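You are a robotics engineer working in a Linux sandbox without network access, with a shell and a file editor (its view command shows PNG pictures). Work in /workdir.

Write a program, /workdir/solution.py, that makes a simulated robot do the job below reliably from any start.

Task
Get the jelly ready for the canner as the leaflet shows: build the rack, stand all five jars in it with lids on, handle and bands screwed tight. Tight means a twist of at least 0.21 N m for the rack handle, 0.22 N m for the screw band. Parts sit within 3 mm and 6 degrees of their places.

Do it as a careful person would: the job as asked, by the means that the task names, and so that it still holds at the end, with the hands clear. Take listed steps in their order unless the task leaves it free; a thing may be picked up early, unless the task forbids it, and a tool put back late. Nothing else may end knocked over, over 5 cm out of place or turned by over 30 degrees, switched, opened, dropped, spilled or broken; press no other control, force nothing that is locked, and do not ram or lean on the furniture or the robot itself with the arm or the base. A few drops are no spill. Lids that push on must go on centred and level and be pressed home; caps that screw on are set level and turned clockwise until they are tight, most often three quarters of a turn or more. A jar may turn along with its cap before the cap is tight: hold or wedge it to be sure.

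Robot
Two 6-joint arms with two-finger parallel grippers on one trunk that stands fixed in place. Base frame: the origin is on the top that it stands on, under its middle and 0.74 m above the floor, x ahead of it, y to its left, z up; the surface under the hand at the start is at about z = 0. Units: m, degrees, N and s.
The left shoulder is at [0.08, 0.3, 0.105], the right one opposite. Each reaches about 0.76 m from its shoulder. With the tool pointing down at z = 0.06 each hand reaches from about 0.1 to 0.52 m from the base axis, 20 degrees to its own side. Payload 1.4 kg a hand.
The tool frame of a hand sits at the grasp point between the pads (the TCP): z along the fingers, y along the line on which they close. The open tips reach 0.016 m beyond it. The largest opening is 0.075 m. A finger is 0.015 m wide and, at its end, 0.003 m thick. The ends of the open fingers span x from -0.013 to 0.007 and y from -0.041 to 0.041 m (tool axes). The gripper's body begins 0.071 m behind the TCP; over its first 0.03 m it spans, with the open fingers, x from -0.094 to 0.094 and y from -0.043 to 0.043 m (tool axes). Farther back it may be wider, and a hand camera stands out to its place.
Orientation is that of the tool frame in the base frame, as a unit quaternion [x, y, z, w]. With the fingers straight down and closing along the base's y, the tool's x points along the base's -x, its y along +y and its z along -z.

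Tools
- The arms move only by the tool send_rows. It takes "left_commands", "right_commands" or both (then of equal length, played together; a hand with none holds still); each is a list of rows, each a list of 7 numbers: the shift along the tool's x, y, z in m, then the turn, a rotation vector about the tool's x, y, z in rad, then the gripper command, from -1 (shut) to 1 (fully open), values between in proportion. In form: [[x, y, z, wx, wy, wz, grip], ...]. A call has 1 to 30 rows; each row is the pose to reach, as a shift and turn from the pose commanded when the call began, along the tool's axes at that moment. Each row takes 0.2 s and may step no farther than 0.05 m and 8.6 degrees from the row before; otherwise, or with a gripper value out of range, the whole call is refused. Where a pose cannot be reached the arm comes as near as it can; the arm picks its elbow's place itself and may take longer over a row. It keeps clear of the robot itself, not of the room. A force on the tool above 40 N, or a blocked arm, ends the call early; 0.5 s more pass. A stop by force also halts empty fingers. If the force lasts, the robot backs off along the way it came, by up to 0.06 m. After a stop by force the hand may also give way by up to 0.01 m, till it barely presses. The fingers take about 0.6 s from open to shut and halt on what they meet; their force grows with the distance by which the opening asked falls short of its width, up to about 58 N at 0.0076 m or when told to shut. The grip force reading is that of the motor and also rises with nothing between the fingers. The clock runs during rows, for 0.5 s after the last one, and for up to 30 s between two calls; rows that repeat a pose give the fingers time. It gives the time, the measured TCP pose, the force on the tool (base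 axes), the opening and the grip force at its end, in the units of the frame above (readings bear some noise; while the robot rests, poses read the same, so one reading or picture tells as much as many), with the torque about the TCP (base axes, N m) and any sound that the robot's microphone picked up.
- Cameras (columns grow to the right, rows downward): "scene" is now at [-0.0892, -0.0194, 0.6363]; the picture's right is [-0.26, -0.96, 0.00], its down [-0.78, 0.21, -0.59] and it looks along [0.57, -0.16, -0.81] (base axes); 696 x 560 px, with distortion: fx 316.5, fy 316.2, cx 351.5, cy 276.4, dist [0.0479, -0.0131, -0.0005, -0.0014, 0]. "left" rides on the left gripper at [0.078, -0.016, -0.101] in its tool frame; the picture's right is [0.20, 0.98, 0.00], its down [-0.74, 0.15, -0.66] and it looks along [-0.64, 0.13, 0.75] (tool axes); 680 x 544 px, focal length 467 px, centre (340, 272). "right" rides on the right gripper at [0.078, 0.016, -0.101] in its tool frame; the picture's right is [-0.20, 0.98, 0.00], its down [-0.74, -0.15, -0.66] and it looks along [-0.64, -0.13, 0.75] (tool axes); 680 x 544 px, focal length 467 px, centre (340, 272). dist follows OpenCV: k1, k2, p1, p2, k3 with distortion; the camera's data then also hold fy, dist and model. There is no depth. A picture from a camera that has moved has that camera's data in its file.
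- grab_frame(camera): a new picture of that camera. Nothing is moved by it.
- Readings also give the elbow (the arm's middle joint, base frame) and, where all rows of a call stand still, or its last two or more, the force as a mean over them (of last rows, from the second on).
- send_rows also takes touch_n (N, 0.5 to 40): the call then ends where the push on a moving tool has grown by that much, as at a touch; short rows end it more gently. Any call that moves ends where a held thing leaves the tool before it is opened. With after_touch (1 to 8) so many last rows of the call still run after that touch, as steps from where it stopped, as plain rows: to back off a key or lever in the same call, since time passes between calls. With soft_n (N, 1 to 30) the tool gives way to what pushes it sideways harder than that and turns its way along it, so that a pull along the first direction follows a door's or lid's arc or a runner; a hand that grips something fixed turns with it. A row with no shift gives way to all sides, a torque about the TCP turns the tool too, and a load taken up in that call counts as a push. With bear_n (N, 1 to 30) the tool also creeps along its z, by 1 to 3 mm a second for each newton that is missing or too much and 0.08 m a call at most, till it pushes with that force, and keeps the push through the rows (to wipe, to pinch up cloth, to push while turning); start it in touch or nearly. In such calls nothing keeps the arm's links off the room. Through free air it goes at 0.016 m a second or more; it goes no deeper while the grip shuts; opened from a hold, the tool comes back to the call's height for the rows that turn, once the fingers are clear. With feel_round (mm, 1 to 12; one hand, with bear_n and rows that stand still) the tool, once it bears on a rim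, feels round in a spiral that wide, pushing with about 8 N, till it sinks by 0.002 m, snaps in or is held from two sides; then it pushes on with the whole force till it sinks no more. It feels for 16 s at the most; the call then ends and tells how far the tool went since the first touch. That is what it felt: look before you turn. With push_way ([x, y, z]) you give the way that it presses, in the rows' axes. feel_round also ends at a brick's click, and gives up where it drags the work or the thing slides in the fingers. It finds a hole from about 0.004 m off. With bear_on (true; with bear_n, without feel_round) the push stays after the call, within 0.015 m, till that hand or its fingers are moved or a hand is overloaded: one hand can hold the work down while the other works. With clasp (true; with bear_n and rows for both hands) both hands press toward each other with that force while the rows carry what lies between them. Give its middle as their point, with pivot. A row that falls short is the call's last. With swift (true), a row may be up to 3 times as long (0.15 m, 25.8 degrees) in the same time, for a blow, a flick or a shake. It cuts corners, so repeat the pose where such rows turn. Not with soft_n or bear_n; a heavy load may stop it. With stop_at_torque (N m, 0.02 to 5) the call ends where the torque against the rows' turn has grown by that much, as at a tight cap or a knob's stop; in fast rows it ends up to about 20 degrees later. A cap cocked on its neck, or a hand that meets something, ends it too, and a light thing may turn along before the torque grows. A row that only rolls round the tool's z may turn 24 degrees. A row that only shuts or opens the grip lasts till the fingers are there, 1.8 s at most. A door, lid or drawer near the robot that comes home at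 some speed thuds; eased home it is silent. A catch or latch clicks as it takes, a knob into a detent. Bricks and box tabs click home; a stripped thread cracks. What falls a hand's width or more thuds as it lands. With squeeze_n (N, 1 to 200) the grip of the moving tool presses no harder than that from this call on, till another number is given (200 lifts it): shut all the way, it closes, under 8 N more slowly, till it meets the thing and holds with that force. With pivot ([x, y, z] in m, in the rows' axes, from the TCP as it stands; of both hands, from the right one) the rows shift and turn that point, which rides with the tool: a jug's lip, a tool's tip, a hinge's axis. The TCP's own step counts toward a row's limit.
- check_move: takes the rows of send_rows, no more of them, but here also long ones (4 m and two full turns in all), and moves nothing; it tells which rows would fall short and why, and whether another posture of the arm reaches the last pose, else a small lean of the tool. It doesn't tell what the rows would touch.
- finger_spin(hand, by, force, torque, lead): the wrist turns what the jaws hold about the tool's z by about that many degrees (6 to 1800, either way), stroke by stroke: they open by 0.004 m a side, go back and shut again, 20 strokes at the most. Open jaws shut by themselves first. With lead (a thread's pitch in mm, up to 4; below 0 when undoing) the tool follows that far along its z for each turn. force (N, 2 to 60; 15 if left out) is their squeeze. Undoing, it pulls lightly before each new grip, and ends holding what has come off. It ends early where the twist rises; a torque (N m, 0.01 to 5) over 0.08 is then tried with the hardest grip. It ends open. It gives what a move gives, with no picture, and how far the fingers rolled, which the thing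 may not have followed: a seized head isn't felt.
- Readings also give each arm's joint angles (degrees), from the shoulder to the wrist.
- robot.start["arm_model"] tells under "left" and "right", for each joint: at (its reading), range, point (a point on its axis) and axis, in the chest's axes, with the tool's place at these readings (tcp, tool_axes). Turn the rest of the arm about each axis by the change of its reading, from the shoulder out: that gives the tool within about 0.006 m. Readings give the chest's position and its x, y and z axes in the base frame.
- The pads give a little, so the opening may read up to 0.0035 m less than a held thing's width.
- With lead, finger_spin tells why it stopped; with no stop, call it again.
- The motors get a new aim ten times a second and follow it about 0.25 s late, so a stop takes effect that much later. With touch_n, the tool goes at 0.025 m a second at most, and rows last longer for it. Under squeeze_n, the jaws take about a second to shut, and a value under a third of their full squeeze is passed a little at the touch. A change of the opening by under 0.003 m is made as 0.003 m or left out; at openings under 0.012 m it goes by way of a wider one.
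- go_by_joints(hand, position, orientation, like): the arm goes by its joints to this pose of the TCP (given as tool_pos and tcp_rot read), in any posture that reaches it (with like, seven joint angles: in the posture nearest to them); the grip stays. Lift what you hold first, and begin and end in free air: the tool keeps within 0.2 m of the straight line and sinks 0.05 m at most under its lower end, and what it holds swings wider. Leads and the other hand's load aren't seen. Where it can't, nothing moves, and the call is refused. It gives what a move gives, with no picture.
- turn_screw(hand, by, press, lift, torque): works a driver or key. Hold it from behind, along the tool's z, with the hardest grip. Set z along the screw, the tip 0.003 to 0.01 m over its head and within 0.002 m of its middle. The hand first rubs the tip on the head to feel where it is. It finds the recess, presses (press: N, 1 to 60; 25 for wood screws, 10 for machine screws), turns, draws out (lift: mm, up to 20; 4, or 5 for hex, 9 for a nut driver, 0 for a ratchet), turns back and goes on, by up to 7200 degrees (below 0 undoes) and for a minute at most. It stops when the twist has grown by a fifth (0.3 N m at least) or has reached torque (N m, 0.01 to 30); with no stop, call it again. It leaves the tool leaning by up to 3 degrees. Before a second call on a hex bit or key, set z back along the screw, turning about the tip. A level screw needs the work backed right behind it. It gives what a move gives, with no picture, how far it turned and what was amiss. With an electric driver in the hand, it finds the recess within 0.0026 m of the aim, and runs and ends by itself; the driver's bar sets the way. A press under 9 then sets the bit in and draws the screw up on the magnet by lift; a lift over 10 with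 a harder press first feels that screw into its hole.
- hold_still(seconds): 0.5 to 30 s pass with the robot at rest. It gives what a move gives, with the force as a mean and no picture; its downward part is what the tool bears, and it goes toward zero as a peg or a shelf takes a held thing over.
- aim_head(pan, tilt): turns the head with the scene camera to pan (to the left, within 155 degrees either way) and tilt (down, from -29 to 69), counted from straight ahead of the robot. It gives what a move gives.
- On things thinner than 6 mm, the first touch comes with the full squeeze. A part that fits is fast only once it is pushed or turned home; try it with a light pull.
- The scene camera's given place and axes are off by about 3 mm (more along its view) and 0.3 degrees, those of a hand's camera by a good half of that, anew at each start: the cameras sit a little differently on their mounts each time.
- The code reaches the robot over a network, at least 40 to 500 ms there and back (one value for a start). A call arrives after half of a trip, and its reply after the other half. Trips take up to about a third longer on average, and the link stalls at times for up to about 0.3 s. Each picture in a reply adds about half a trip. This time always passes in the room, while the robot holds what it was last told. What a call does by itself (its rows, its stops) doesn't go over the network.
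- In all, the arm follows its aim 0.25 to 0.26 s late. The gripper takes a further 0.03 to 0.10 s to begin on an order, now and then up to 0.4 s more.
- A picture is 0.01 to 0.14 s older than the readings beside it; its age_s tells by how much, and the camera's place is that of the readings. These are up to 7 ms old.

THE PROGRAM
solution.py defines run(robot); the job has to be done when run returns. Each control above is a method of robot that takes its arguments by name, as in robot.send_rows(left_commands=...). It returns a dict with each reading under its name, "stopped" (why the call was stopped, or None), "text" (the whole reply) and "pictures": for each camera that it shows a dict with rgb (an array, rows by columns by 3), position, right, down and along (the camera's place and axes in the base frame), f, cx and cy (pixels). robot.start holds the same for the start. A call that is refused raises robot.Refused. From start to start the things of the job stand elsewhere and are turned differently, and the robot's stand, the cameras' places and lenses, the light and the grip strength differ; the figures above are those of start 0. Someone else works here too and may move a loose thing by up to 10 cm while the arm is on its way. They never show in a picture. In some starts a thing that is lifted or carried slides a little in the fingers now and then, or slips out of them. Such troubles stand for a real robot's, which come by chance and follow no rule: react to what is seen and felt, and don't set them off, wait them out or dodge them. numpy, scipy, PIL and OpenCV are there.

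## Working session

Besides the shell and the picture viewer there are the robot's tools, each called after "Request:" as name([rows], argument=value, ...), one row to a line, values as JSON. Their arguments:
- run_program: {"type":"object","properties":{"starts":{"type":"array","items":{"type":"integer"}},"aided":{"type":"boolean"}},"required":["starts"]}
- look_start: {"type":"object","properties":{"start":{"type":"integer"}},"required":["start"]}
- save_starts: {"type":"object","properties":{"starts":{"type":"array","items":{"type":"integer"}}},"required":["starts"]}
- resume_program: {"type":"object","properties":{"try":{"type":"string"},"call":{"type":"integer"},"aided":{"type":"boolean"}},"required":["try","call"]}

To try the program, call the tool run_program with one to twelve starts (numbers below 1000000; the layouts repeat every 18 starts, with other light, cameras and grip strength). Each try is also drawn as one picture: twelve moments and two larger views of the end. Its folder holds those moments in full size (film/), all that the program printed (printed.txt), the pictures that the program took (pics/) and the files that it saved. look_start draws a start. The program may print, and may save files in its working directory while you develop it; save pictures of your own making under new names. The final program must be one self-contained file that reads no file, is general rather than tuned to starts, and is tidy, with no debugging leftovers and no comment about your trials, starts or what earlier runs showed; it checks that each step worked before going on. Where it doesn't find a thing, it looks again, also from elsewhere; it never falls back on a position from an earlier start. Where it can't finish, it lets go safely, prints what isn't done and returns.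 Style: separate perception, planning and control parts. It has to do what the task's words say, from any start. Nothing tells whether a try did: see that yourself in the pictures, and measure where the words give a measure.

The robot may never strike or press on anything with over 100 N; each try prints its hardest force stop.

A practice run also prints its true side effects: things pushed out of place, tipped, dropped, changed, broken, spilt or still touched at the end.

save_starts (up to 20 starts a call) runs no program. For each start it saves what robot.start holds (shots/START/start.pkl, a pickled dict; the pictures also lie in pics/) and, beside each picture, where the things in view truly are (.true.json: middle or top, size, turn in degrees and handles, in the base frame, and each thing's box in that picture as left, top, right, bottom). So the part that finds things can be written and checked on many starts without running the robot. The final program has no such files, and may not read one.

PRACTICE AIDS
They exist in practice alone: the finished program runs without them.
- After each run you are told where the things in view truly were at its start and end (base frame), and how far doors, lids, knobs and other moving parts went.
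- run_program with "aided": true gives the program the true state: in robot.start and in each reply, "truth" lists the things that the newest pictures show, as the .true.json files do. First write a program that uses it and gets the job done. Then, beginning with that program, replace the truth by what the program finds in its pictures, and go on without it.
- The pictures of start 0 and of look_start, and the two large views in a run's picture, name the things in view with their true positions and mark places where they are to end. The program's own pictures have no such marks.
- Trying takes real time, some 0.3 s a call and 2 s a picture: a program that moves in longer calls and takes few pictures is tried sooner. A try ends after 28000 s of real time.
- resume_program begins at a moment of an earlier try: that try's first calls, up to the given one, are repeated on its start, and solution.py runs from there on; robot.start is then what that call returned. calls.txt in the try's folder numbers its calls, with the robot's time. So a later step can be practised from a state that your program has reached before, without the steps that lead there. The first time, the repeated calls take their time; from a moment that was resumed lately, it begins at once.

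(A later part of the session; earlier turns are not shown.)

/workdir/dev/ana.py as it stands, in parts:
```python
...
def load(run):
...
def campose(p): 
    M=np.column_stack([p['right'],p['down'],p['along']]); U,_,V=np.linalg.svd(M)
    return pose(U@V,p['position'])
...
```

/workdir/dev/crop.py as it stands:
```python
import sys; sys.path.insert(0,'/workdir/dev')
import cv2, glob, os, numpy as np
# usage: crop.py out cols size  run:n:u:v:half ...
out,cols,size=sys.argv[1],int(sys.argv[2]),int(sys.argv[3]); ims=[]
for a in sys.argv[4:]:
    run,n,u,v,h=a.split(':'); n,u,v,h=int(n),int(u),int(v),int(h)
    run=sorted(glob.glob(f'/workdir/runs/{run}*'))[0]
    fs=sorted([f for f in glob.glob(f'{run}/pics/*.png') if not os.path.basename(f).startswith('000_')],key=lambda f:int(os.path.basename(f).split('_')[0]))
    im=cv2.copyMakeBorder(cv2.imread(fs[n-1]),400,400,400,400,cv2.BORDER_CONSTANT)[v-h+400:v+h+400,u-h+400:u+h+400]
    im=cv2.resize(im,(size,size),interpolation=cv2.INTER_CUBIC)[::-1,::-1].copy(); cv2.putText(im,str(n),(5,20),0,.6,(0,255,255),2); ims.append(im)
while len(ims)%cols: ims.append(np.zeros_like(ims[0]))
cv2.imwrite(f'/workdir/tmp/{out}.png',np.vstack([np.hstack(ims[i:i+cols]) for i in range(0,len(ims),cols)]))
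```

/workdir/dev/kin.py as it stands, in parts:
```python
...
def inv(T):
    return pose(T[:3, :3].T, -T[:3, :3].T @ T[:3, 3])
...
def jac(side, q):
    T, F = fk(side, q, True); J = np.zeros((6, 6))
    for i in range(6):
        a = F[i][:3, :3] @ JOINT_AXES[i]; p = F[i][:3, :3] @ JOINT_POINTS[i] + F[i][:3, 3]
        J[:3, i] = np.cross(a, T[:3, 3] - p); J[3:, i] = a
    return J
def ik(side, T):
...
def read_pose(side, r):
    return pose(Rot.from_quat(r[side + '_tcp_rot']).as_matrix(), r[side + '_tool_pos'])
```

View /workdir/tmp/c1.png

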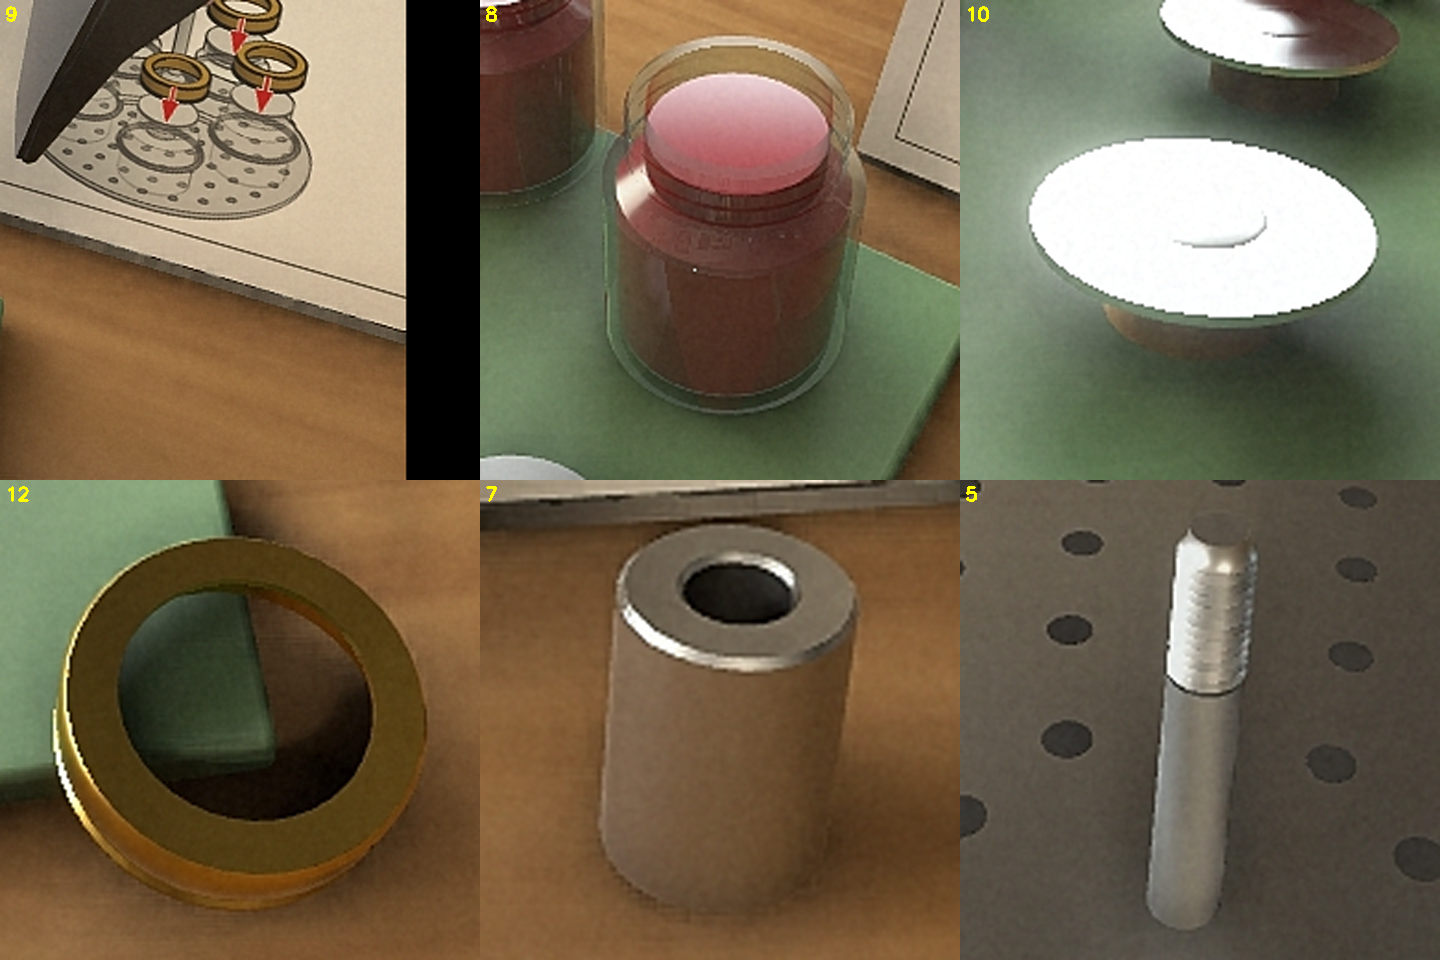

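View /workdir/tmp/m1.png

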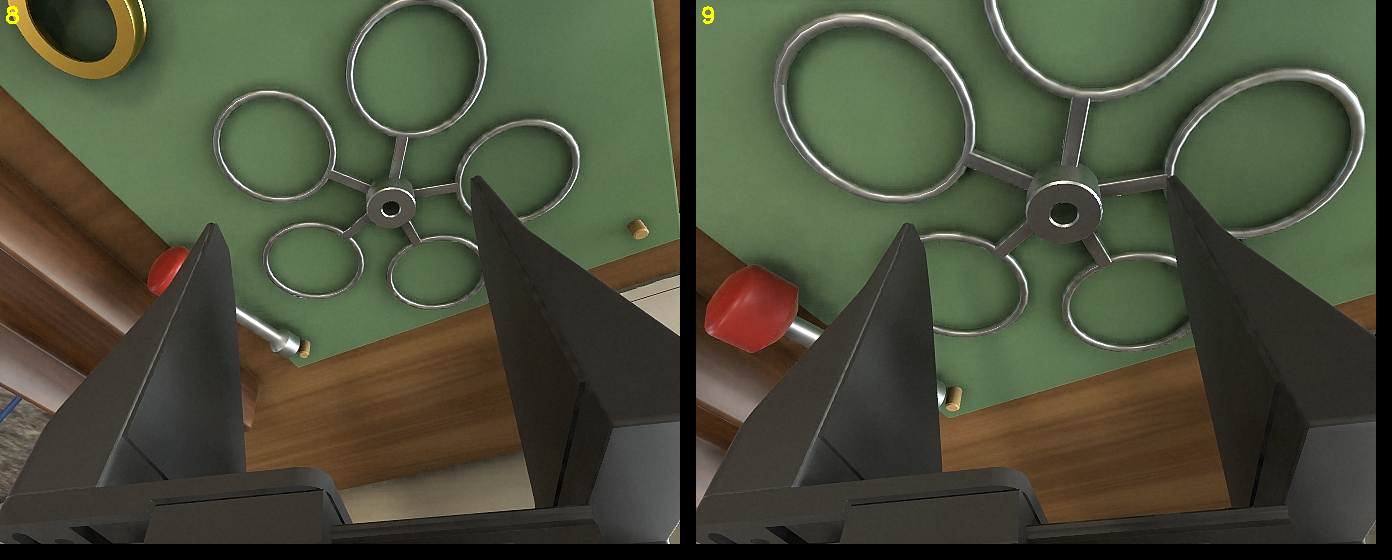

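View /workdir/tmp/m2.png

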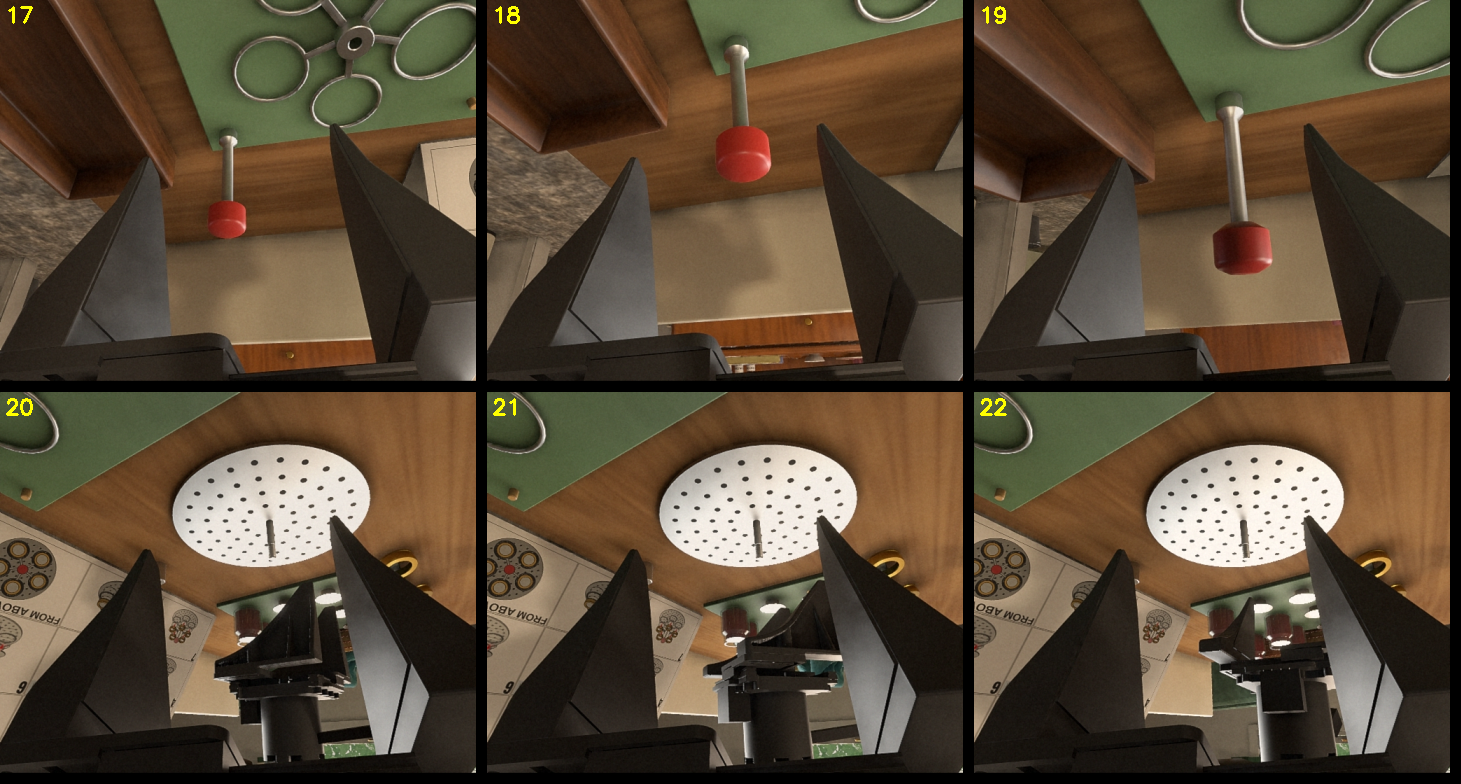

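```bash
cd /workdir; cat > tmp/k.py <<'E'
import sys; sys.path.insert(0,'dev')
from ana import *
for run in ('005_start0','005_start12','005_start30','006_start15'):
    log,pics=load(run)
    if run=='005_start0':
        e=[e for e in log if e['name']=='send_rows'][3]
        print({k:v for k,v in e.items() if k not in('kw','cmd','truth')}); print(pics[0]['p'])
    for side in ('left','right'):
        D=[];Tq=[];Q=[]
        for e in log:
            if e['name']=='send_rows' and side+'_commands' in e['kw']:
                qc=ik(side,e['cmd'][side]); qr=ik(side,read_pose(side,e))
                F=np.r_[e.get(side+'_mean force',e[side+'_wrist_force']),e[side+'_torque']]
                D.append(qc-qr); Tq.append(jac(side,qr).T@F); Q.append(qr)
        D=np.array(D);Tq=np.array(Tq)
        if len(D)<5: continue
        out=[]
        for j in range(6):
            A=np.c_[D[:,j],np.ones(len(D))]; x=np.linalg.lstsq(A,Tq[:,j],rcond=None)[0]; out.append((x[0],x[1],(A@x-Tq[:,j]).std()))
        print(run,side,len(D)); print(np.array(out).T.round(2)); print(np.degrees(np.percentile(D,[10,90],axis=0)).round(2))
E
python tmp/k.py
```

```text
{'stopped': None, 'text': "t: 11.7\nleft_tool_pos: [0.3987, 0.2949, 0.1186]\nleft_tcp_rot: [-0.001, 1.0, -0.005, -0.002]\nleft_wrist_force: [-1.1, -0.3, 0.0]\nleft_mean force: [0.23, -0.14, 0.14]\nleft_torque: [0.01, -0.01, -0.03]\nleft_gripper_width: 0.075\nleft_grasp_force: 0.1\nleft_joint angles: [0.5, 25.0, 0.0, 75.5, 79.7, 89.4, 0.6]\nleft_elbow: [0.192, 0.2991, 0.344]\nright_tool_pos: [0.2886, -0.1431, 0.1325]\nright_tcp_rot: [0.202, 0.975, 0.027, 0.084]\nright_wrist_force: [-0.3, -0.1, -1.3]\nright_mean force: [0.42, -0.17, -1.96]\nright_torque: [0.07, -0.04, 0.07]\nright_gripper_width: 0.075\nright_grasp_force: 0.0\nright_joint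 angles: [29.6, -1.9, 0.0, 104.1, 68.5, 93.9, 52.7]\nright_elbow: [0.0702, -0.2948, 0.3691]\nright joints allow a turn about the tool's z of: [60.0, -180.0]\nchest position: [-0.0001, -0.0, 0.1049]\nchest axes: [[1.0, 0.0, 0.0], [0.0, 1.0, 0.0], [0.0, 0.0, 1.0]]\nhead pan, tilt: [-15.4, 53.7]", 't': 11.7, 'left_tool_pos': [0.3987, 0.2949, 0.1186], 'left_tcp_rot': [-0.001, 1.0, -0.005, -0.002], 'left_wrist_force': [-1.1, -0.3, 0.0], 'left_mean force': [0.23, -0.14, 0.14], 'left_torque': [0.01, -0.01, -0.03], 'left_gripper_width': 0.075, 'left_grasp_force': 0.1, 'left_joint angles': [0.5, 25.0, 0.0, 75.5, 79.7, 89.4, 0.6], 'left_elbow': [0.192, 0.2991, 0.344], 'right_tool_pos': [0.2886, -0.1431, 0.1325], 'right_tcp_rot': [0.202, 0.975, 0.027, 0.084], 'right_wrist_force': [-0.3, -0.1, -1.3], 'right_mean force': [0.42, -0.17, -1.96], 'right_torque': [0.07, -0.04, 0.07], 'right_gripper_width': 0.075, 'right_grasp_force': 0.0, 'right_joint angles': [29.6, -1.9, 0.0, 104.1, 68.5, 93.9, 52.7], 'right_elbow': [0.0702, -0.2948, 0.3691], "right joints allow a turn about the tool's z of": [60.0, -180.0], 'chest position': [-0.0001, -0.0, 0.1049], 'chest axes': [[1.0, 0.0, 0.0], [0.0, 1.0, 0.0], [0.0, 0.0, 1.0]], 'head pan, tilt': [-15.4, 53.7], 'name': 'send_rows', 'tag': None}
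{'position': array([ 0.2579, -0.257 ,  0.1805]), 'right': array([-0.2685,  0.9112,  0.3126]), 'down': array([ 0.4467, -0.1698,  0.8784]), 'along': array([ 0.8535,  0.3755, -0.3614]), 'f': 467.1, 'cx': 340.0, 'cy': 272.0, 'age_s': 0.045}
005_start0 right 54
[[-19.5    6.44 -67.38  21.34  -1.53  -2.7 ]
 [ -0.02   0.02  -0.07  -0.05   0.    -0.01]
 [  0.14   0.28   0.41   0.36   0.1    0.06]]
[[-0.34 -0.61 -0.63 -0.64 -0.49 -0.57]
 [ 0.24  0.61  0.54  0.7   0.54  0.46]]
005_start12 left 54
[[-28.11   4.8  -80.9   34.3   -1.69  -7.88]
 [ -0.01   0.11  -0.06   0.13  -0.    -0.  ]
 [  0.17   0.43   0.53   0.57   0.09   0.09]]
[[-0.26 -0.9  -0.94 -0.61 -0.6  -0.43]
 [ 0.2   0.81  0.46  0.66  0.64  0.42]]
005_start12 right 54
[[-36.72   4.92 -84.79  34.94   0.66  -2.93]
 [  0.01   0.11   0.1    0.1    0.     0.01]
 [  0.19   0.46   0.82   0.72   0.1    0.09]]
[[-0.3  -0.94 -0.57 -0.47 -0.55 -0.44]
 [ 0.37  0.67  0.52  0.46  0.59  0.52]]
005_start30 left 54
[[-19.69   7.06 -71.95  32.85   0.85  -4.59]
 [ -0.03   0.06  -0.09   0.     0.01  -0.  ]
 [  0.2    0.34   0.62   0.58   0.09   0.08]]
[[-0.36 -0.91 -0.81 -0.52 -0.65 -0.48]
 [ 0.27  0.63  0.61  0.59  0.65  0.47]]
005_start30 right 54
[[-26.04   7.09 -52.39  16.97  -0.42  -2.64]
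 [  0.01   0.14   0.18   0.08  -0.01   0.02]
 [  0.21   0.43   0.87   0.72   0.09   0.09]]
[[-0.39 -1.19 -0.5  -0.68 -0.55 -0.56]
 [ 0.35  0.63  0.62  0.51  0.61  0.56]]
006_start15 left 19
[[  3.03   9.36 -64.13  55.38  -2.92   0.39]
 [  0.02   0.     0.07   0.1   -0.02   0.01]
 [  0.14   0.48   0.73   0.49   0.06   0.06]]
[[-0.3  -0.99 -0.83 -0.67 -0.6  -0.56]
 [ 0.17  0.73  0.87  0.49  0.64  0.63]]
006_start15 right 9
[[-19.44  19.87 -83.16 -25.64  -1.75  -1.18]
 [ -0.04   0.21  -0.45  -0.26   0.03   0.01]
 [  0.1    0.29   0.78   0.7    0.07   0.03]]
[[-0.17 -0.82 -0.76 -0.58 -0.4  -0.47]
 [ 0.32  0.53  0.24  0.59  0.27  0.26]]
```

```bash
cd /workdir; python dev/crop.py c1 2 700 006:20:410:380:140 006:21:410:380:140 006:22:410:380:140 006:23:410:380:140
```

```text
(no output)
```

View /workdir/tmp/c1.png

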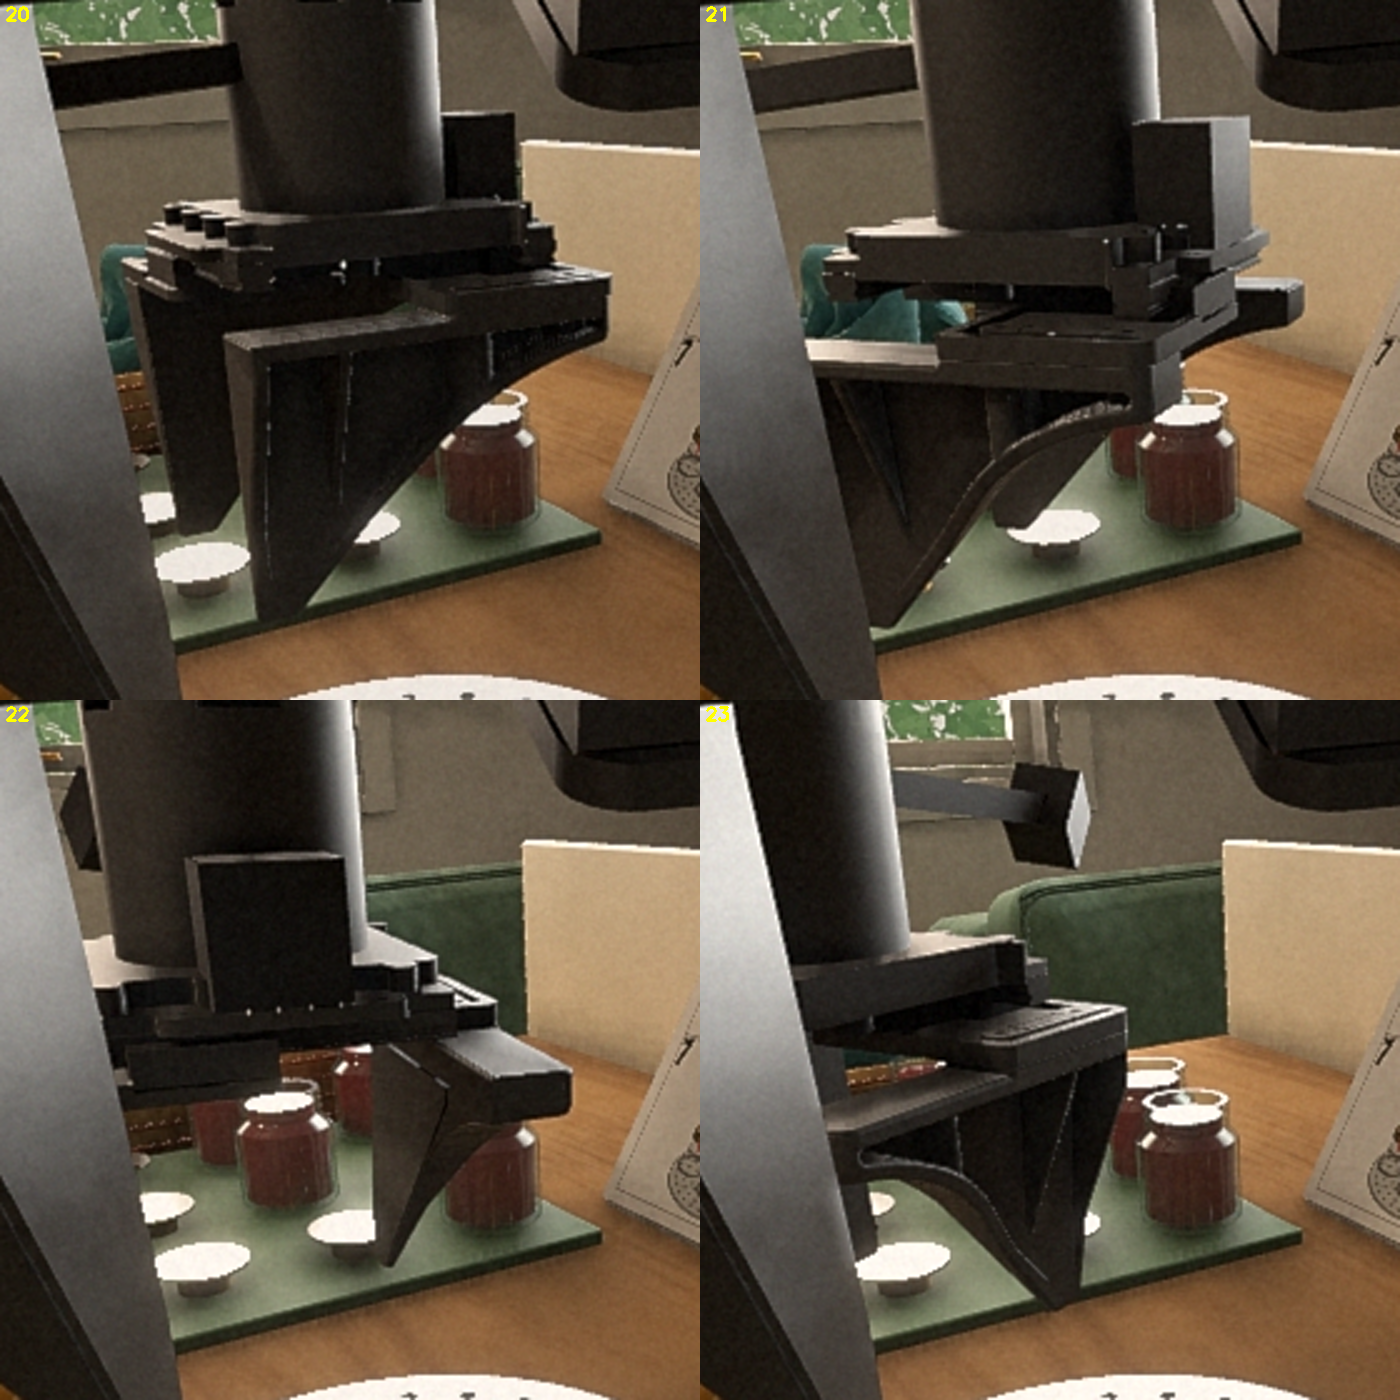

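```bash
mkdir -p /workdir/dev/src; cd /workdir/dev; cat > src/10_kin.py <<'E'
# ---------------------------------------------------------------------------
# Geometry and the arms' kinematics
# ---------------------------------------------------------------------------

UP = np.array([0.0, 0.0, 1.0])
SIDES = ('left', 'right')
BASES = {'left': np.array([0.06, 0.3, 0.0]), 'right': np.array([0.06, -0.3, 0.0])}
TOOL_DOWN = np.diag([-1.0, 1.0, -1.0])
JOINT_AXES = np.array([[0, 0, 1], [0, 1, 0], [0, 1, 0], [0, 1, 0], [-1, 0, 0], [0, 0, -1]], float)
JOINT_POINTS = np.array([[0, 0, 0], [0.02, 0, 0.105], [0.02, 0, 0.369],
                         [0.265, 0, 0.429], [0.265, 0, 0.355], [0.265, 0, 0.355]])
HOME_TCP = np.array([0.221, 0, 0.1887])
JOINT_LOW = np.radians([-148, -88, -55, -178, -88, -118])
JOINT_HIGH = np.radians([148, 118, 85, -2, 88, 118])
LINK_MASSES = ((1, 1.47, (0.02, 0, 0.24)), (2, 1.0, (0.14, 0, 0.42)), (3, 0.47, (0.29, 0, 0.39)),
               (4, 0.4, (0.265, 0, 0.34)), (5, 0.75, (0.255, 0, 0.28)))


def unit(v):
    return np.asarray(v, float) / np.linalg.norm(v)


def wrap(angle):
    return (angle + np.pi) % (2 * np.pi) - np.pi


def bearing(v):
    return np.arctan2(v[1], v[0])


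def heading(angle):
    return np.array([np.cos(angle), np.sin(angle), 0.0])


def rot(vector):
    return cv2.Rodrigues(np.asarray(vector, float))[0]


def rotvec(matrix):
    return Rotation.from_matrix(matrix).as_rotvec()


def pose(turn=None, place=(0, 0, 0)):
    matrix = np.eye(4)
    if turn is not None:
        matrix[:3, :3] = turn
    matrix[:3, 3] = place
    return matrix


def inverse(frame):
    return pose(frame[:3, :3].T, -frame[:3, :3].T @ frame[:3, 3])


def apply(frame, points):
    return np.asarray(points, float) @ frame[:3, :3].T + frame[:3, 3]


def shifted(frame, shift):
    return pose(frame[:3, :3], frame[:3, 3] + shift)


def nudge(six):
    return pose(rot(six[3:6]), six[:3])


def gap(a, b):
    """Shift and turn, in base axes, that take frame a to frame b."""
    return np.r_[b[:3, 3] - a[:3, 3], rotvec(b[:3, :3] @ a[:3, :3].T)]


def blend(a, b, part):
    step = gap(a, b) * part
    return pose(rot(step[3:]) @ a[:3, :3], a[:3, 3] + step[:3])


def nearest_rotation(columns):
    u, _, v = np.linalg.svd(np.column_stack(columns))
    return u @ v


def link_frames(side, q):
    frame, frames = pose(place=BASES[side]), []
    for axis, point, angle in zip(JOINT_AXES, JOINT_POINTS, q):
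        turn = rot(axis * angle)
        frame = frame @ pose(turn, point - turn @ point)
        frames.append(frame)
    return frames


def forward(side, q):
    return link_frames(side, q)[-1] @ pose(TOOL_DOWN, HOME_TCP)


def joint_lines(frames):
    axes = np.array([f[:3, :3] @ axis for f, axis in zip(frames, JOINT_AXES)])
    points = np.array([apply(f, point) for f, point in zip(frames, JOINT_POINTS)])
    return axes, points


def jacobian(side, q):
    frames = link_frames(side, q)
    axes, points = joint_lines(frames)
    return np.vstack([np.cross(axes, apply(frames[-1], HOME_TCP) - points).T, axes.T])


def gravity_torques(q):
    frames = link_frames('left', q)
    axes, points = joint_lines(frames)
    torques = np.zeros(6)
    for link, mass, centre in LINK_MASSES:
        arm = apply(frames[link], centre) - points
        torques[:link + 1] += 9.81 * mass * (axes[:, 1] * arm[:, 0] - axes[:, 0] * arm[:, 1])[:link + 1]
    return torques


def solve_joints(side, tool):
    """The joint angles that give this tool pose, or None beyond the arm's length."""
    wrist = apply(tool, (-0.044, 0, -0.1663)) - BASES[side]
    swing = bearing(wrist)
    m = rot((0, 0, -swing)) @ tool[:3, :3] @ TOOL_DOWN
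    pitch = np.arctan2(m[0, 2], m[2, 2])
    out = np.hypot(wrist[0], wrist[1]) + 0.074 * np.sin(pitch) - 0.02
    high = wrist[2] + 0.074 * np.cos(pitch) - 0.105
    upper, fore = 0.264, np.hypot(0.245, 0.06)
    cosine = (out ** 2 + high ** 2 - upper ** 2 - fore ** 2) / (2 * upper * fore)
    if abs(cosine) > 1:
        return None
    bend = np.arccos(cosine)
    shoulder = np.arctan2(out, high) - np.arctan2(fore * np.sin(bend), upper + fore * cosine)
    elbow = bend - np.arctan2(0.245, 0.06)
    return np.array([swing, shoulder, elbow, pitch - shoulder - elbow,
                     np.arcsin(np.clip(m[1, 2], -1, 1)), -np.arctan2(m[1, 0], m[1, 1])])


def tool_pose(place, yaw, lean=0.0):
    """Fingers down with the camera looking along yaw, then tipped that way by lean."""
    return pose(rot((0, 0, yaw)) @ rot((0, -lean, 0)) @ TOOL_DOWN, place)


def camera_mount(side):
    s = 1 if side == 'right' else -1
    turn = nearest_rotation([(-0.203 * s, 0.9792, 0), (-0.7385, -0.1535 * s, -0.6567),
                             (-0.643, -0.133 * s, 0.7542)])
    return pose(turn, (0.0778, 0.0161 * s, -0.1013))


E
cat > src/00_head.py <<'E'
import cv2
import numpy as np
from scipy.optimize import least_squares
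from scipy.spatial import cKDTree
from scipy.spatial.transform import Rotation

E
cat > spy.py <<'E'

# ---- development only ----
import pickle, time
class Spy:
    def __init__(s, robot):
        s._r = robot; s.start = robot.start; s.Refused = robot.Refused; s.log = []; s.tag = None; s.npic = 0; s.extra = None; s.truth = robot.start.get('truth'); s.ncall = 0
    def __getattr__(s, name):
        f = getattr(s._r, name)
        def g(**kw):
            r = f(**kw); s.ncall += 1
            e = {k: v for k, v in r.items() if k != 'pictures'}
            if r.get('truth') is not None: s.truth = r['truth']
            if r.get('pictures'):
                s.npic += 1; e['npic'] = s.npic
                e['pic'] = {c: {k: v for k, v in p.items() if k != 'rgb'} for c, p in r['pictures'].items()}
            e.update(name=name, kw=kw, tag=s.tag, ncall=s.ncall)
            if s.extra: e.update(s.extra())
            s.log.append(e)
            return r
        return g
    def note(s, **kw):
        s.log[-1].setdefault('notes', []).append(kw)
    def save(s):
        pickle.dump(s.log, open('log.pkl', 'wb'))
E
python - <<'E'
import sys; sys.path.insert(0,'/workdir/dev')
from ana import *
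log,pics=load('005_start30')
for e in pics[:3]: print(e['p'])
# how does the reported camera pose relate to the tool reading
for side in('left','right'):
    M=[inv(read_pose(side,e['read']))@campose(e['p']) for e in pics if e['cam']==side]
    print(np.mean(M,0),np.std(M,0).max())
E
```

```text
{'position': array([ 0.2767, -0.0869,  0.1798]), 'right': array([-0.6997,  0.6435,  0.3105]), 'down': array([0.4713, 0.0891, 0.8774]), 'along': array([ 0.5369,  0.7603, -0.3657]), 'f': 467.1, 'cx': 340.0, 'cy': 272.0, 'age_s': 0.118}
{'position': array([ 0.258 , -0.0214,  0.2141]), 'right': array([-0.3906,  0.8975,  0.2045]), 'down': array([0.6567, 0.116 , 0.7452]), 'along': array([ 0.6451,  0.4253, -0.6348]), 'f': 467.1, 'cx': 340.0, 'cy': 272.0, 'age_s': 0.108}
{'position': array([ 0.2163, -0.0159,  0.2108]), 'right': array([-0.0168,  0.9881,  0.1528]), 'down': array([ 0.7363, -0.0911,  0.6705]), 'along': array([ 0.6764,  0.1238, -0.726 ]), 'f': 467.1, 'cx': 340.0, 'cy': 272.0, 'age_s': 0.113}
[[ 0.2032 -0.7387 -0.6426  0.0782]
 [ 0.9791  0.1535  0.1332 -0.0167]
 [ 0.0003 -0.6563  0.7545 -0.1012]
 [ 0.      0.      0.      1.    ]] 0.001095073705925721
[[-0.2028 -0.739  -0.6424  0.0775]
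 [ 0.9792 -0.1531 -0.1329  0.0162]
 [-0.0001 -0.6561  0.7547 -0.1013]
 [ 0.      0.      0.      1.    ]] 0.0010007087459074982
```

```bash
cd /workdir/dev; cat > src/40_arm.py <<'E'
# ---------------------------------------------------------------------------
# Control: one arm
# ---------------------------------------------------------------------------

FRICTION = np.radians([0.3, 0.75, 0.5, 0.45, 0.52, 0.48])    # how far a moving joint trails its aim
FLEX = np.radians([0, 0.06, 0.05, 0.5, 0.5, 0])               # bend beyond the motor, per N m
BACKLASH = np.radians([0.15, 0.06, 0.06, 0.03, 0.09, 0.03])
FULL_OPENING = 0.075


class ArmModel:
    """What lies between an arm's readings and where its hand and camera truly are."""

    SPREAD = np.r_[np.full(6, 0.04), np.full(3, 0.0015), np.full(3, 0.004), np.full(4, 0.25)]

    def __init__(self, side, values=None):
        self.side = side
        self.values = np.zeros(len(self.SPREAD)) if values is None else values
        self.offset = self.values[:6]
        self.mount = camera_mount(side) @ nudge(self.values[6:12])
        self.flex = FLEX * (1 + np.r_[0, self.values[12:16], 0])

    def true_joints(self, read, ways, torques=None):
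        torques = gravity_torques(read) if torques is None else torques
        return read + self.offset + self.flex * torques - BACKLASH * ways

    def read_joints(self, true, ways=0):
        read = true - self.offset
        return read - self.flex * gravity_torques(read) + BACKLASH * ways

    def joints(self, tool, margin=0.02):
        """Joints for a true tool pose if the arm can get there, else None."""
        q = solve_joints(self.side, tool)
        if q is None:
            return None
        read = q - self.offset
        return q if np.all((read > JOINT_LOW + margin) & (read < JOINT_HIGH - margin)) else None


class Arm:
    """Moves one arm in true coordinates, leading each soft joint by what it trails."""

    def __init__(self, robot, side):
        self.robot, self.side = robot, side
        self.model = ArmModel(side)
        self.grip = 1.0
        self.ways = np.zeros(6)
        self.bias = np.zeros(6)
        self.friction = FRICTION.copy()
        self.read = None
        self.take_reading(robot.start)
        self.aim = self.read.copy()

    def take_reading(self, reply):
        side = self.side
        angles = np.array(reply[side + '_joint angles'], float)[[0, 1, 3, 4, 5, 6]] - (0, 0, 90, 90, 90, 0)
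        q = np.radians(angles) * ((-1, 1, 1, 1, -1, -1) if side == 'left' else 1)
        told = pose(Rotation.from_quat(reply[side + '_tcp_rot']).as_matrix(), reply[side + '_tool_pos'])
        weights = np.array([10, 10, 10, 1, 1, 1.0])
        system = np.vstack([jacobian(side, q) * weights[:, None], np.eye(6)])
        self.read = q + np.linalg.lstsq(system, np.r_[gap(forward(side, q), told) * weights, np.zeros(6)],
                                        rcond=None)[0]
        self.width = reply[side + '_gripper_width']
        self.force = np.array(reply.get(side + '_mean force', reply[side + '_wrist_force']))
        self.torque = np.array(reply[side + '_torque'])
        self.stopped = reply.get('stopped')

    @property
    def q(self):
        return self.model.true_joints(self.read, self.ways)

    @property
    def tool(self):
        return forward(self.side, self.q)

    def send(self, aims, **options):
        """Plays a list of joint aims. Returns False if the robot ended it early."""
        tools = [forward(self.side, self.aim)]
        for aim in aims:
            start, end = tools[-1], forward(self.side, np.clip(aim, JOINT_LOW, JOINT_HIGH))
            step = gap(start, end)
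            parts = int(max(np.linalg.norm(step[:3]) / 0.049, np.linalg.norm(step[3:]) / 0.147)) + 1
            tools += [blend(start, end, (k + 1) / parts) for k in range(parts)]
        for first in range(0, len(tools) - 1, 30):
            origin = inverse(tools[first])
            steps = [origin @ tool for tool in tools[first + 1:first + 31]]
            rows = [[*map(float, s[:3, 3]), *map(float, rotvec(s[:3, :3])), self.grip] for s in steps]
            self.take_reading(self.robot.send_rows(**{self.side + '_commands': rows}, **options))
            if self.stopped:
                self.reset_aim()
                return False
        self.aim = np.clip(aims[-1], JOINT_LOW, JOINT_HIGH)
        return True

    def reset_aim(self):
        """Makes the present pose the commanded one, which a stopped call leaves unknown."""
        stopped, self.aim = self.stopped, np.clip(self.read + self.bias, JOINT_LOW, JOINT_HIGH)
        tool = forward(self.side, self.aim)
        self.take_reading(self.robot.go_by_joints(
            hand=self.side, position=[*map(float, tool[:3, 3])],
            orientation=[*map(float, Rotation.from_matrix(tool[:3, :3]).as_quat())]))
        self.stopped = stopped

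    def follow(self, path, learn=True, **options):
        """Runs through true joint positions, one a row."""
        last, ways, aims = self.q, self.ways.copy(), []
        before = self.read.copy()
        for q in path:
            moving = np.abs(q - last) > 4e-4
            ways = np.where(moving, np.sign(q - last), ways)
            last = np.where(moving, q, last)
            aims.append(self.model.read_joints(q, ways) + self.bias + self.friction * ways)
        done = self.send(aims, **options)
        moved = np.abs(self.read - before) > 5e-4
        self.ways = np.where(moved | (len(path) > 2), ways, self.ways)
        if done and learn:
            self.bias = self.aim - self.read - self.friction * ways
        return done


E
cat > e5.py <<'E'
def run(robot):
    R = Spy(robot)
    try:
        arms = {s: Arm(R, s) for s in SIDES}
        R.extra = lambda: {}
        for s, sg in (('left', 1), ('right', -1)):
            a = arms[s]; q0 = a.q; q1 = np.radians([0, 10, -15, -15, 0, 0])
            a.follow([q0 + (q1 - q0) * k / 6 for k in (1, 2, 3, 4, 5, 5.7, 6)])
        a = arms['right']; rng = np.random.default_rng(1)
        def go(T, tag, n=None):
            q0 = a.q; q1 = solve_joints('right', T)
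            n = n or int(np.abs(q1 - q0).max() / .1) + 2
            R.tag = tag
            a.follow([q0 + (q1 - q0) * np.sin(np.pi / 2 * (k + 1) / n) for k in range(n)])
            R.note(want=q1, q=a.q, q0=q0, aim=a.aim, read=a.read, ways=a.ways, bias=a.bias, err=gap(T, a.tool))
        for i in range(14):
            T = tool_pose([rng.uniform(.28, .4), rng.uniform(-.35, -.15), rng.uniform(.11, .13)], rng.uniform(-.6, 1), rng.uniform(0, .15))
            go(T, 'big')
            for k in range(3): go(T, 'fix%d' % k, 1)
            T = shifted(T, rng.normal(size=3) * .002)
            go(T, 'small', 1)
            for k in range(2): go(T, 'sfix%d' % k, 1)
            T = shifted(T, [0, 0, -.02])
            go(T, 'down', 4)
            go(T, 'dfix', 1)
            R.tag = 'hold'; a.take_reading(R.hold_still(seconds=1.0)); R.note(err=gap(T, a.tool))
    finally:
        R.save()
E
cat src/00_head.py src/10_kin.py src/40_arm.py spy.py e5.py > ../solution.py
```

```text
(no output)
```

Request:
run_program(starts=[1,5,8])

```text
start 1: the program ran to its end; ended at 183 s after 142 calls; force stops 0; side effects: none; picture: runs/009_start1/film.png
truly, at the start (base frame, m): canning rack plate middle [0.372, 0.178, 0.026], turned -161.0 degrees; rack spacer middle [0.378, 0.031, 0.009], turned -1.0 degrees; jar divider middle [0.406, -0.125, 0.015], turned -90.0 degrees; small jelly jar middle [0.505, 0.567, 0.039], turned 130.0 degrees; flat jar lid middle [0.397, 0.377, 0.019], turned -90.0 degrees; small jelly jar middle [0.486, 0.477, 0.039], turned 59.0 degrees; flat jar lid middle [0.322, 0.553, 0.019], turned -90.0 degrees; small jelly jar middle [0.472, 0.377, 0.039], turned -90.0 degrees; flat jar lid middle [0.322, 0.465, 0.019],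 turned -90.0 degrees; small jelly jar middle [0.397, 0.553, 0.039], turned -90.0 degrees; flat jar lid middle [0.322, 0.377, 0.019], turned -90.0 degrees; small jelly jar middle [0.397, 0.465, 0.039], turned -90.0 degrees; flat jar lid middle [0.247, 0.553, 0.019], turned -90.0 degrees; rack handle middle [0.433, -0.268, 0.016], turned -108.0 degrees; screw band middle [0.25, 0.431, 0.015], turned 164.0 degrees; screw band middle [0.254, 0.352, 0.015], turned -176.0 degrees
truly, at the end (base frame, m): canning rack plate middle [0.372, 0.178, 0.026], turned -161.0 degrees; rack spacer middle [0.378, 0.031, 0.009], turned -1.0 degrees; jar divider middle [0.406, -0.125, 0.015], turned -90.0 degrees; small jelly jar middle [0.505, 0.567, 0.039], turned 130.0 degrees; flat jar lid middle [0.397, 0.377, 0.019], turned -90.0 degrees; small jelly jar middle [0.486, 0.477, 0.039], turned 59.0 degrees; small jelly jar middle [0.472, 0.377, 0.039], turned -90.0 degrees; flat jar lid middle [0.322, 0.465, 0.019], turned -90.0 degrees; small jelly jar middle [0.397, 0.553, 0.039], turned -90.0 degrees; flat jar lid middle [0.322, 0.377, 0.019], turned -90.0 degrees; small jelly jar middle [0.397, 0.465, 0.039], turned -90.0 degrees; flat jar lid middle [0.247, 0.553, 0.019], turned -90.0 degrees; rack handle middle [0.433, -0.268, 0.016], turned -108.0 degrees; screw band middle [0.25, 0.431, 0.015], turned 164.0 degrees; screw band middle [0.254, 0.352, 0.015], turned -176.0 degrees; screw band middle [0.129, -0.191, 0.007], turned -146.0 degrees

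start 5: the program ran to its end; ended at 179 s after 142 calls; force stops 0; side effects: none; picture: runs/009_start5/film.png
truly, at the start (base frame, m): canning rack plate middle [0.358, 0.164, 0.026], turned -84.0 degrees; rack spacer middle [0.502, 0.064, 0.013], turned 107.0 degrees; jar divider middle [0.406, -0.125, 0.015], turned -90.0 degrees; small jelly jar middle [0.509, 0.556, 0.039], turned -12.0 degrees; flat jar lid middle [0.397, 0.377, 0.019], turned -90.0 degrees; small jelly jar middle [0.486, 0.449, 0.039], turned -169.0 degrees; flat jar lid middle [0.322, 0.553, 0.019], turned -90.0 degrees; small jelly jar middle [0.493, 0.348, 0.039], turned -43.0 degrees; flat jar lid middle [0.322, 0.465, 0.019], turned -90.0 degrees; small jelly jar middle [0.397, 0.553, 0.039], turned -90.0 degrees; flat jar lid middle [0.322, 0.377, 0.019], turned -90.0 degrees; small jelly jar middle [0.389, 0.438, 0.039], turned 179.0 degrees; flat jar lid middle [0.247, 0.553, 0.019], turned -90.0 degrees; rack handle middle [0.335, -0.258, 0.016], turned -133.0 degrees; screw band middle [0.061, 0.549, 0.007], turned 25.0 degrees; screw band middle [0.238, 0.333, 0.015], turned 34.0 degrees
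truly, at the end (base frame, m): canning rack plate middle [0.358, 0.164, 0.026], turned -84.0 degrees; rack spacer middle [0.502, 0.064, 0.013], turned 107.0 degrees; jar divider middle [0.406, -0.125, 0.015], turned -90.0 degrees; small jelly jar middle [0.509, 0.556, 0.039], turned -12.0 degrees; flat jar lid middle [0.397, 0.377, 0.019], turned -90.0 degrees; small jelly jar middle [0.486, 0.449, 0.039], turned -169.0 degrees; flat jar lid middle [0.322, 0.553, 0.019], turned -90.0 degrees; small jelly jar middle [0.493, 0.348, 0.039], turned -43.0 degrees; flat jar lid middle [0.322, 0.465, 0.019], turned -90.0 degrees; small jelly jar middle [0.397, 0.553, 0.039], turned -90.0 degrees; flat jar lid middle [0.322, 0.377, 0.019], turned -90.0 degrees; small jelly jar middle [0.389, 0.438, 0.039], turned 179.0 degrees; flat jar lid middle [0.247, 0.553, 0.019], turned -90.0 degrees; rack handle middle [0.335, -0.258, 0.016], turned -133.0 degrees; screw band middle [0.061, 0.549, 0.007], turned 25.0 degrees; screw band middle [0.238, 0.333, 0.015], turned 34.0 degrees

start 8: the program ran to its end; ended at 171 s after 142 calls; force stops 0; side effects: none; picture: runs/009_start8/film.png
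truly, at the start (base frame, m): canning rack plate middle [0.345, 0.257, 0.026], turned -93.0 degrees; rack spacer middle [0.504, 0.241, 0.013], turned -130.0 degrees; jar divider middle [0.393, 0.016, 0.015], turned -100.0 degrees; small jelly jar middle [0.472, 0.653, 0.039], turned -90.0 degrees; flat jar lid middle [0.397, 0.477, 0.019], turned -90.0 degrees; small jelly jar middle [0.472, 0.565, 0.039], turned -90.0 degrees; flat jar lid middle [0.322, 0.653, 0.019], turned -90.0 degrees; small jelly jar middle [0.497, 0.396, 0.031], turned -101.0 degrees; flat jar lid middle [0.322, 0.565, 0.019], turned -90.0 degrees; small jelly jar middle [0.397, 0.653, 0.039], turned -90.0 degrees; flat jar lid middle [0.322, 0.477, 0.019], turned -90.0 degrees; small jelly jar middle [0.397, 0.565, 0.039], turned -90.0 degrees; flat jar lid middle [0.247, 0.653, 0.019], turned -90.0 degrees; rack handle middle [0.495, -0.14, 0.064], turned -87.0 degrees; screw band middle [0.13, 0.478, 0.007], turned -138.0 degrees; screw band middle [0.236, 0.441, 0.015], turned -131.0 degrees
truly, at the end (base frame, m): canning rack plate middle [0.345, 0.257, 0.026], turned -93.0 degrees; rack spacer middle [0.504, 0.241, 0.013], turned -130.0 degrees; jar divider middle [0.393, 0.016, 0.015], turned -100.0 degrees; small jelly jar middle [0.472, 0.653, 0.039], turned -90.0 degrees; flat jar lid middle [0.397, 0.477, 0.019], turned -90.0 degrees; small jelly jar middle [0.472, 0.565, 0.039], turned -90.0 degrees; flat jar lid middle [0.322, 0.653, 0.019], turned -90.0 degrees; small jelly jar middle [0.497, 0.396, 0.031], turned -101.0 degrees; flat jar lid middle [0.322, 0.565, 0.019], turned -90.0 degrees; small jelly jar middle [0.397, 0.653, 0.039], turned -90.0 degrees; flat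 jar lid middle [0.322, 0.477, 0.019], turned -90.0 degrees; small jelly jar middle [0.397, 0.565, 0.039], turned -90.0 degrees; flat jar lid middle [0.247, 0.653, 0.019], turned -90.0 degrees; rack handle middle [0.495, -0.14, 0.064], turned -87.0 degrees; screw band middle [0.13, 0.478, 0.007], turned -138.0 degrees; screw band middle [0.229, 0.086, 0.015], turned 164.0 degrees
```

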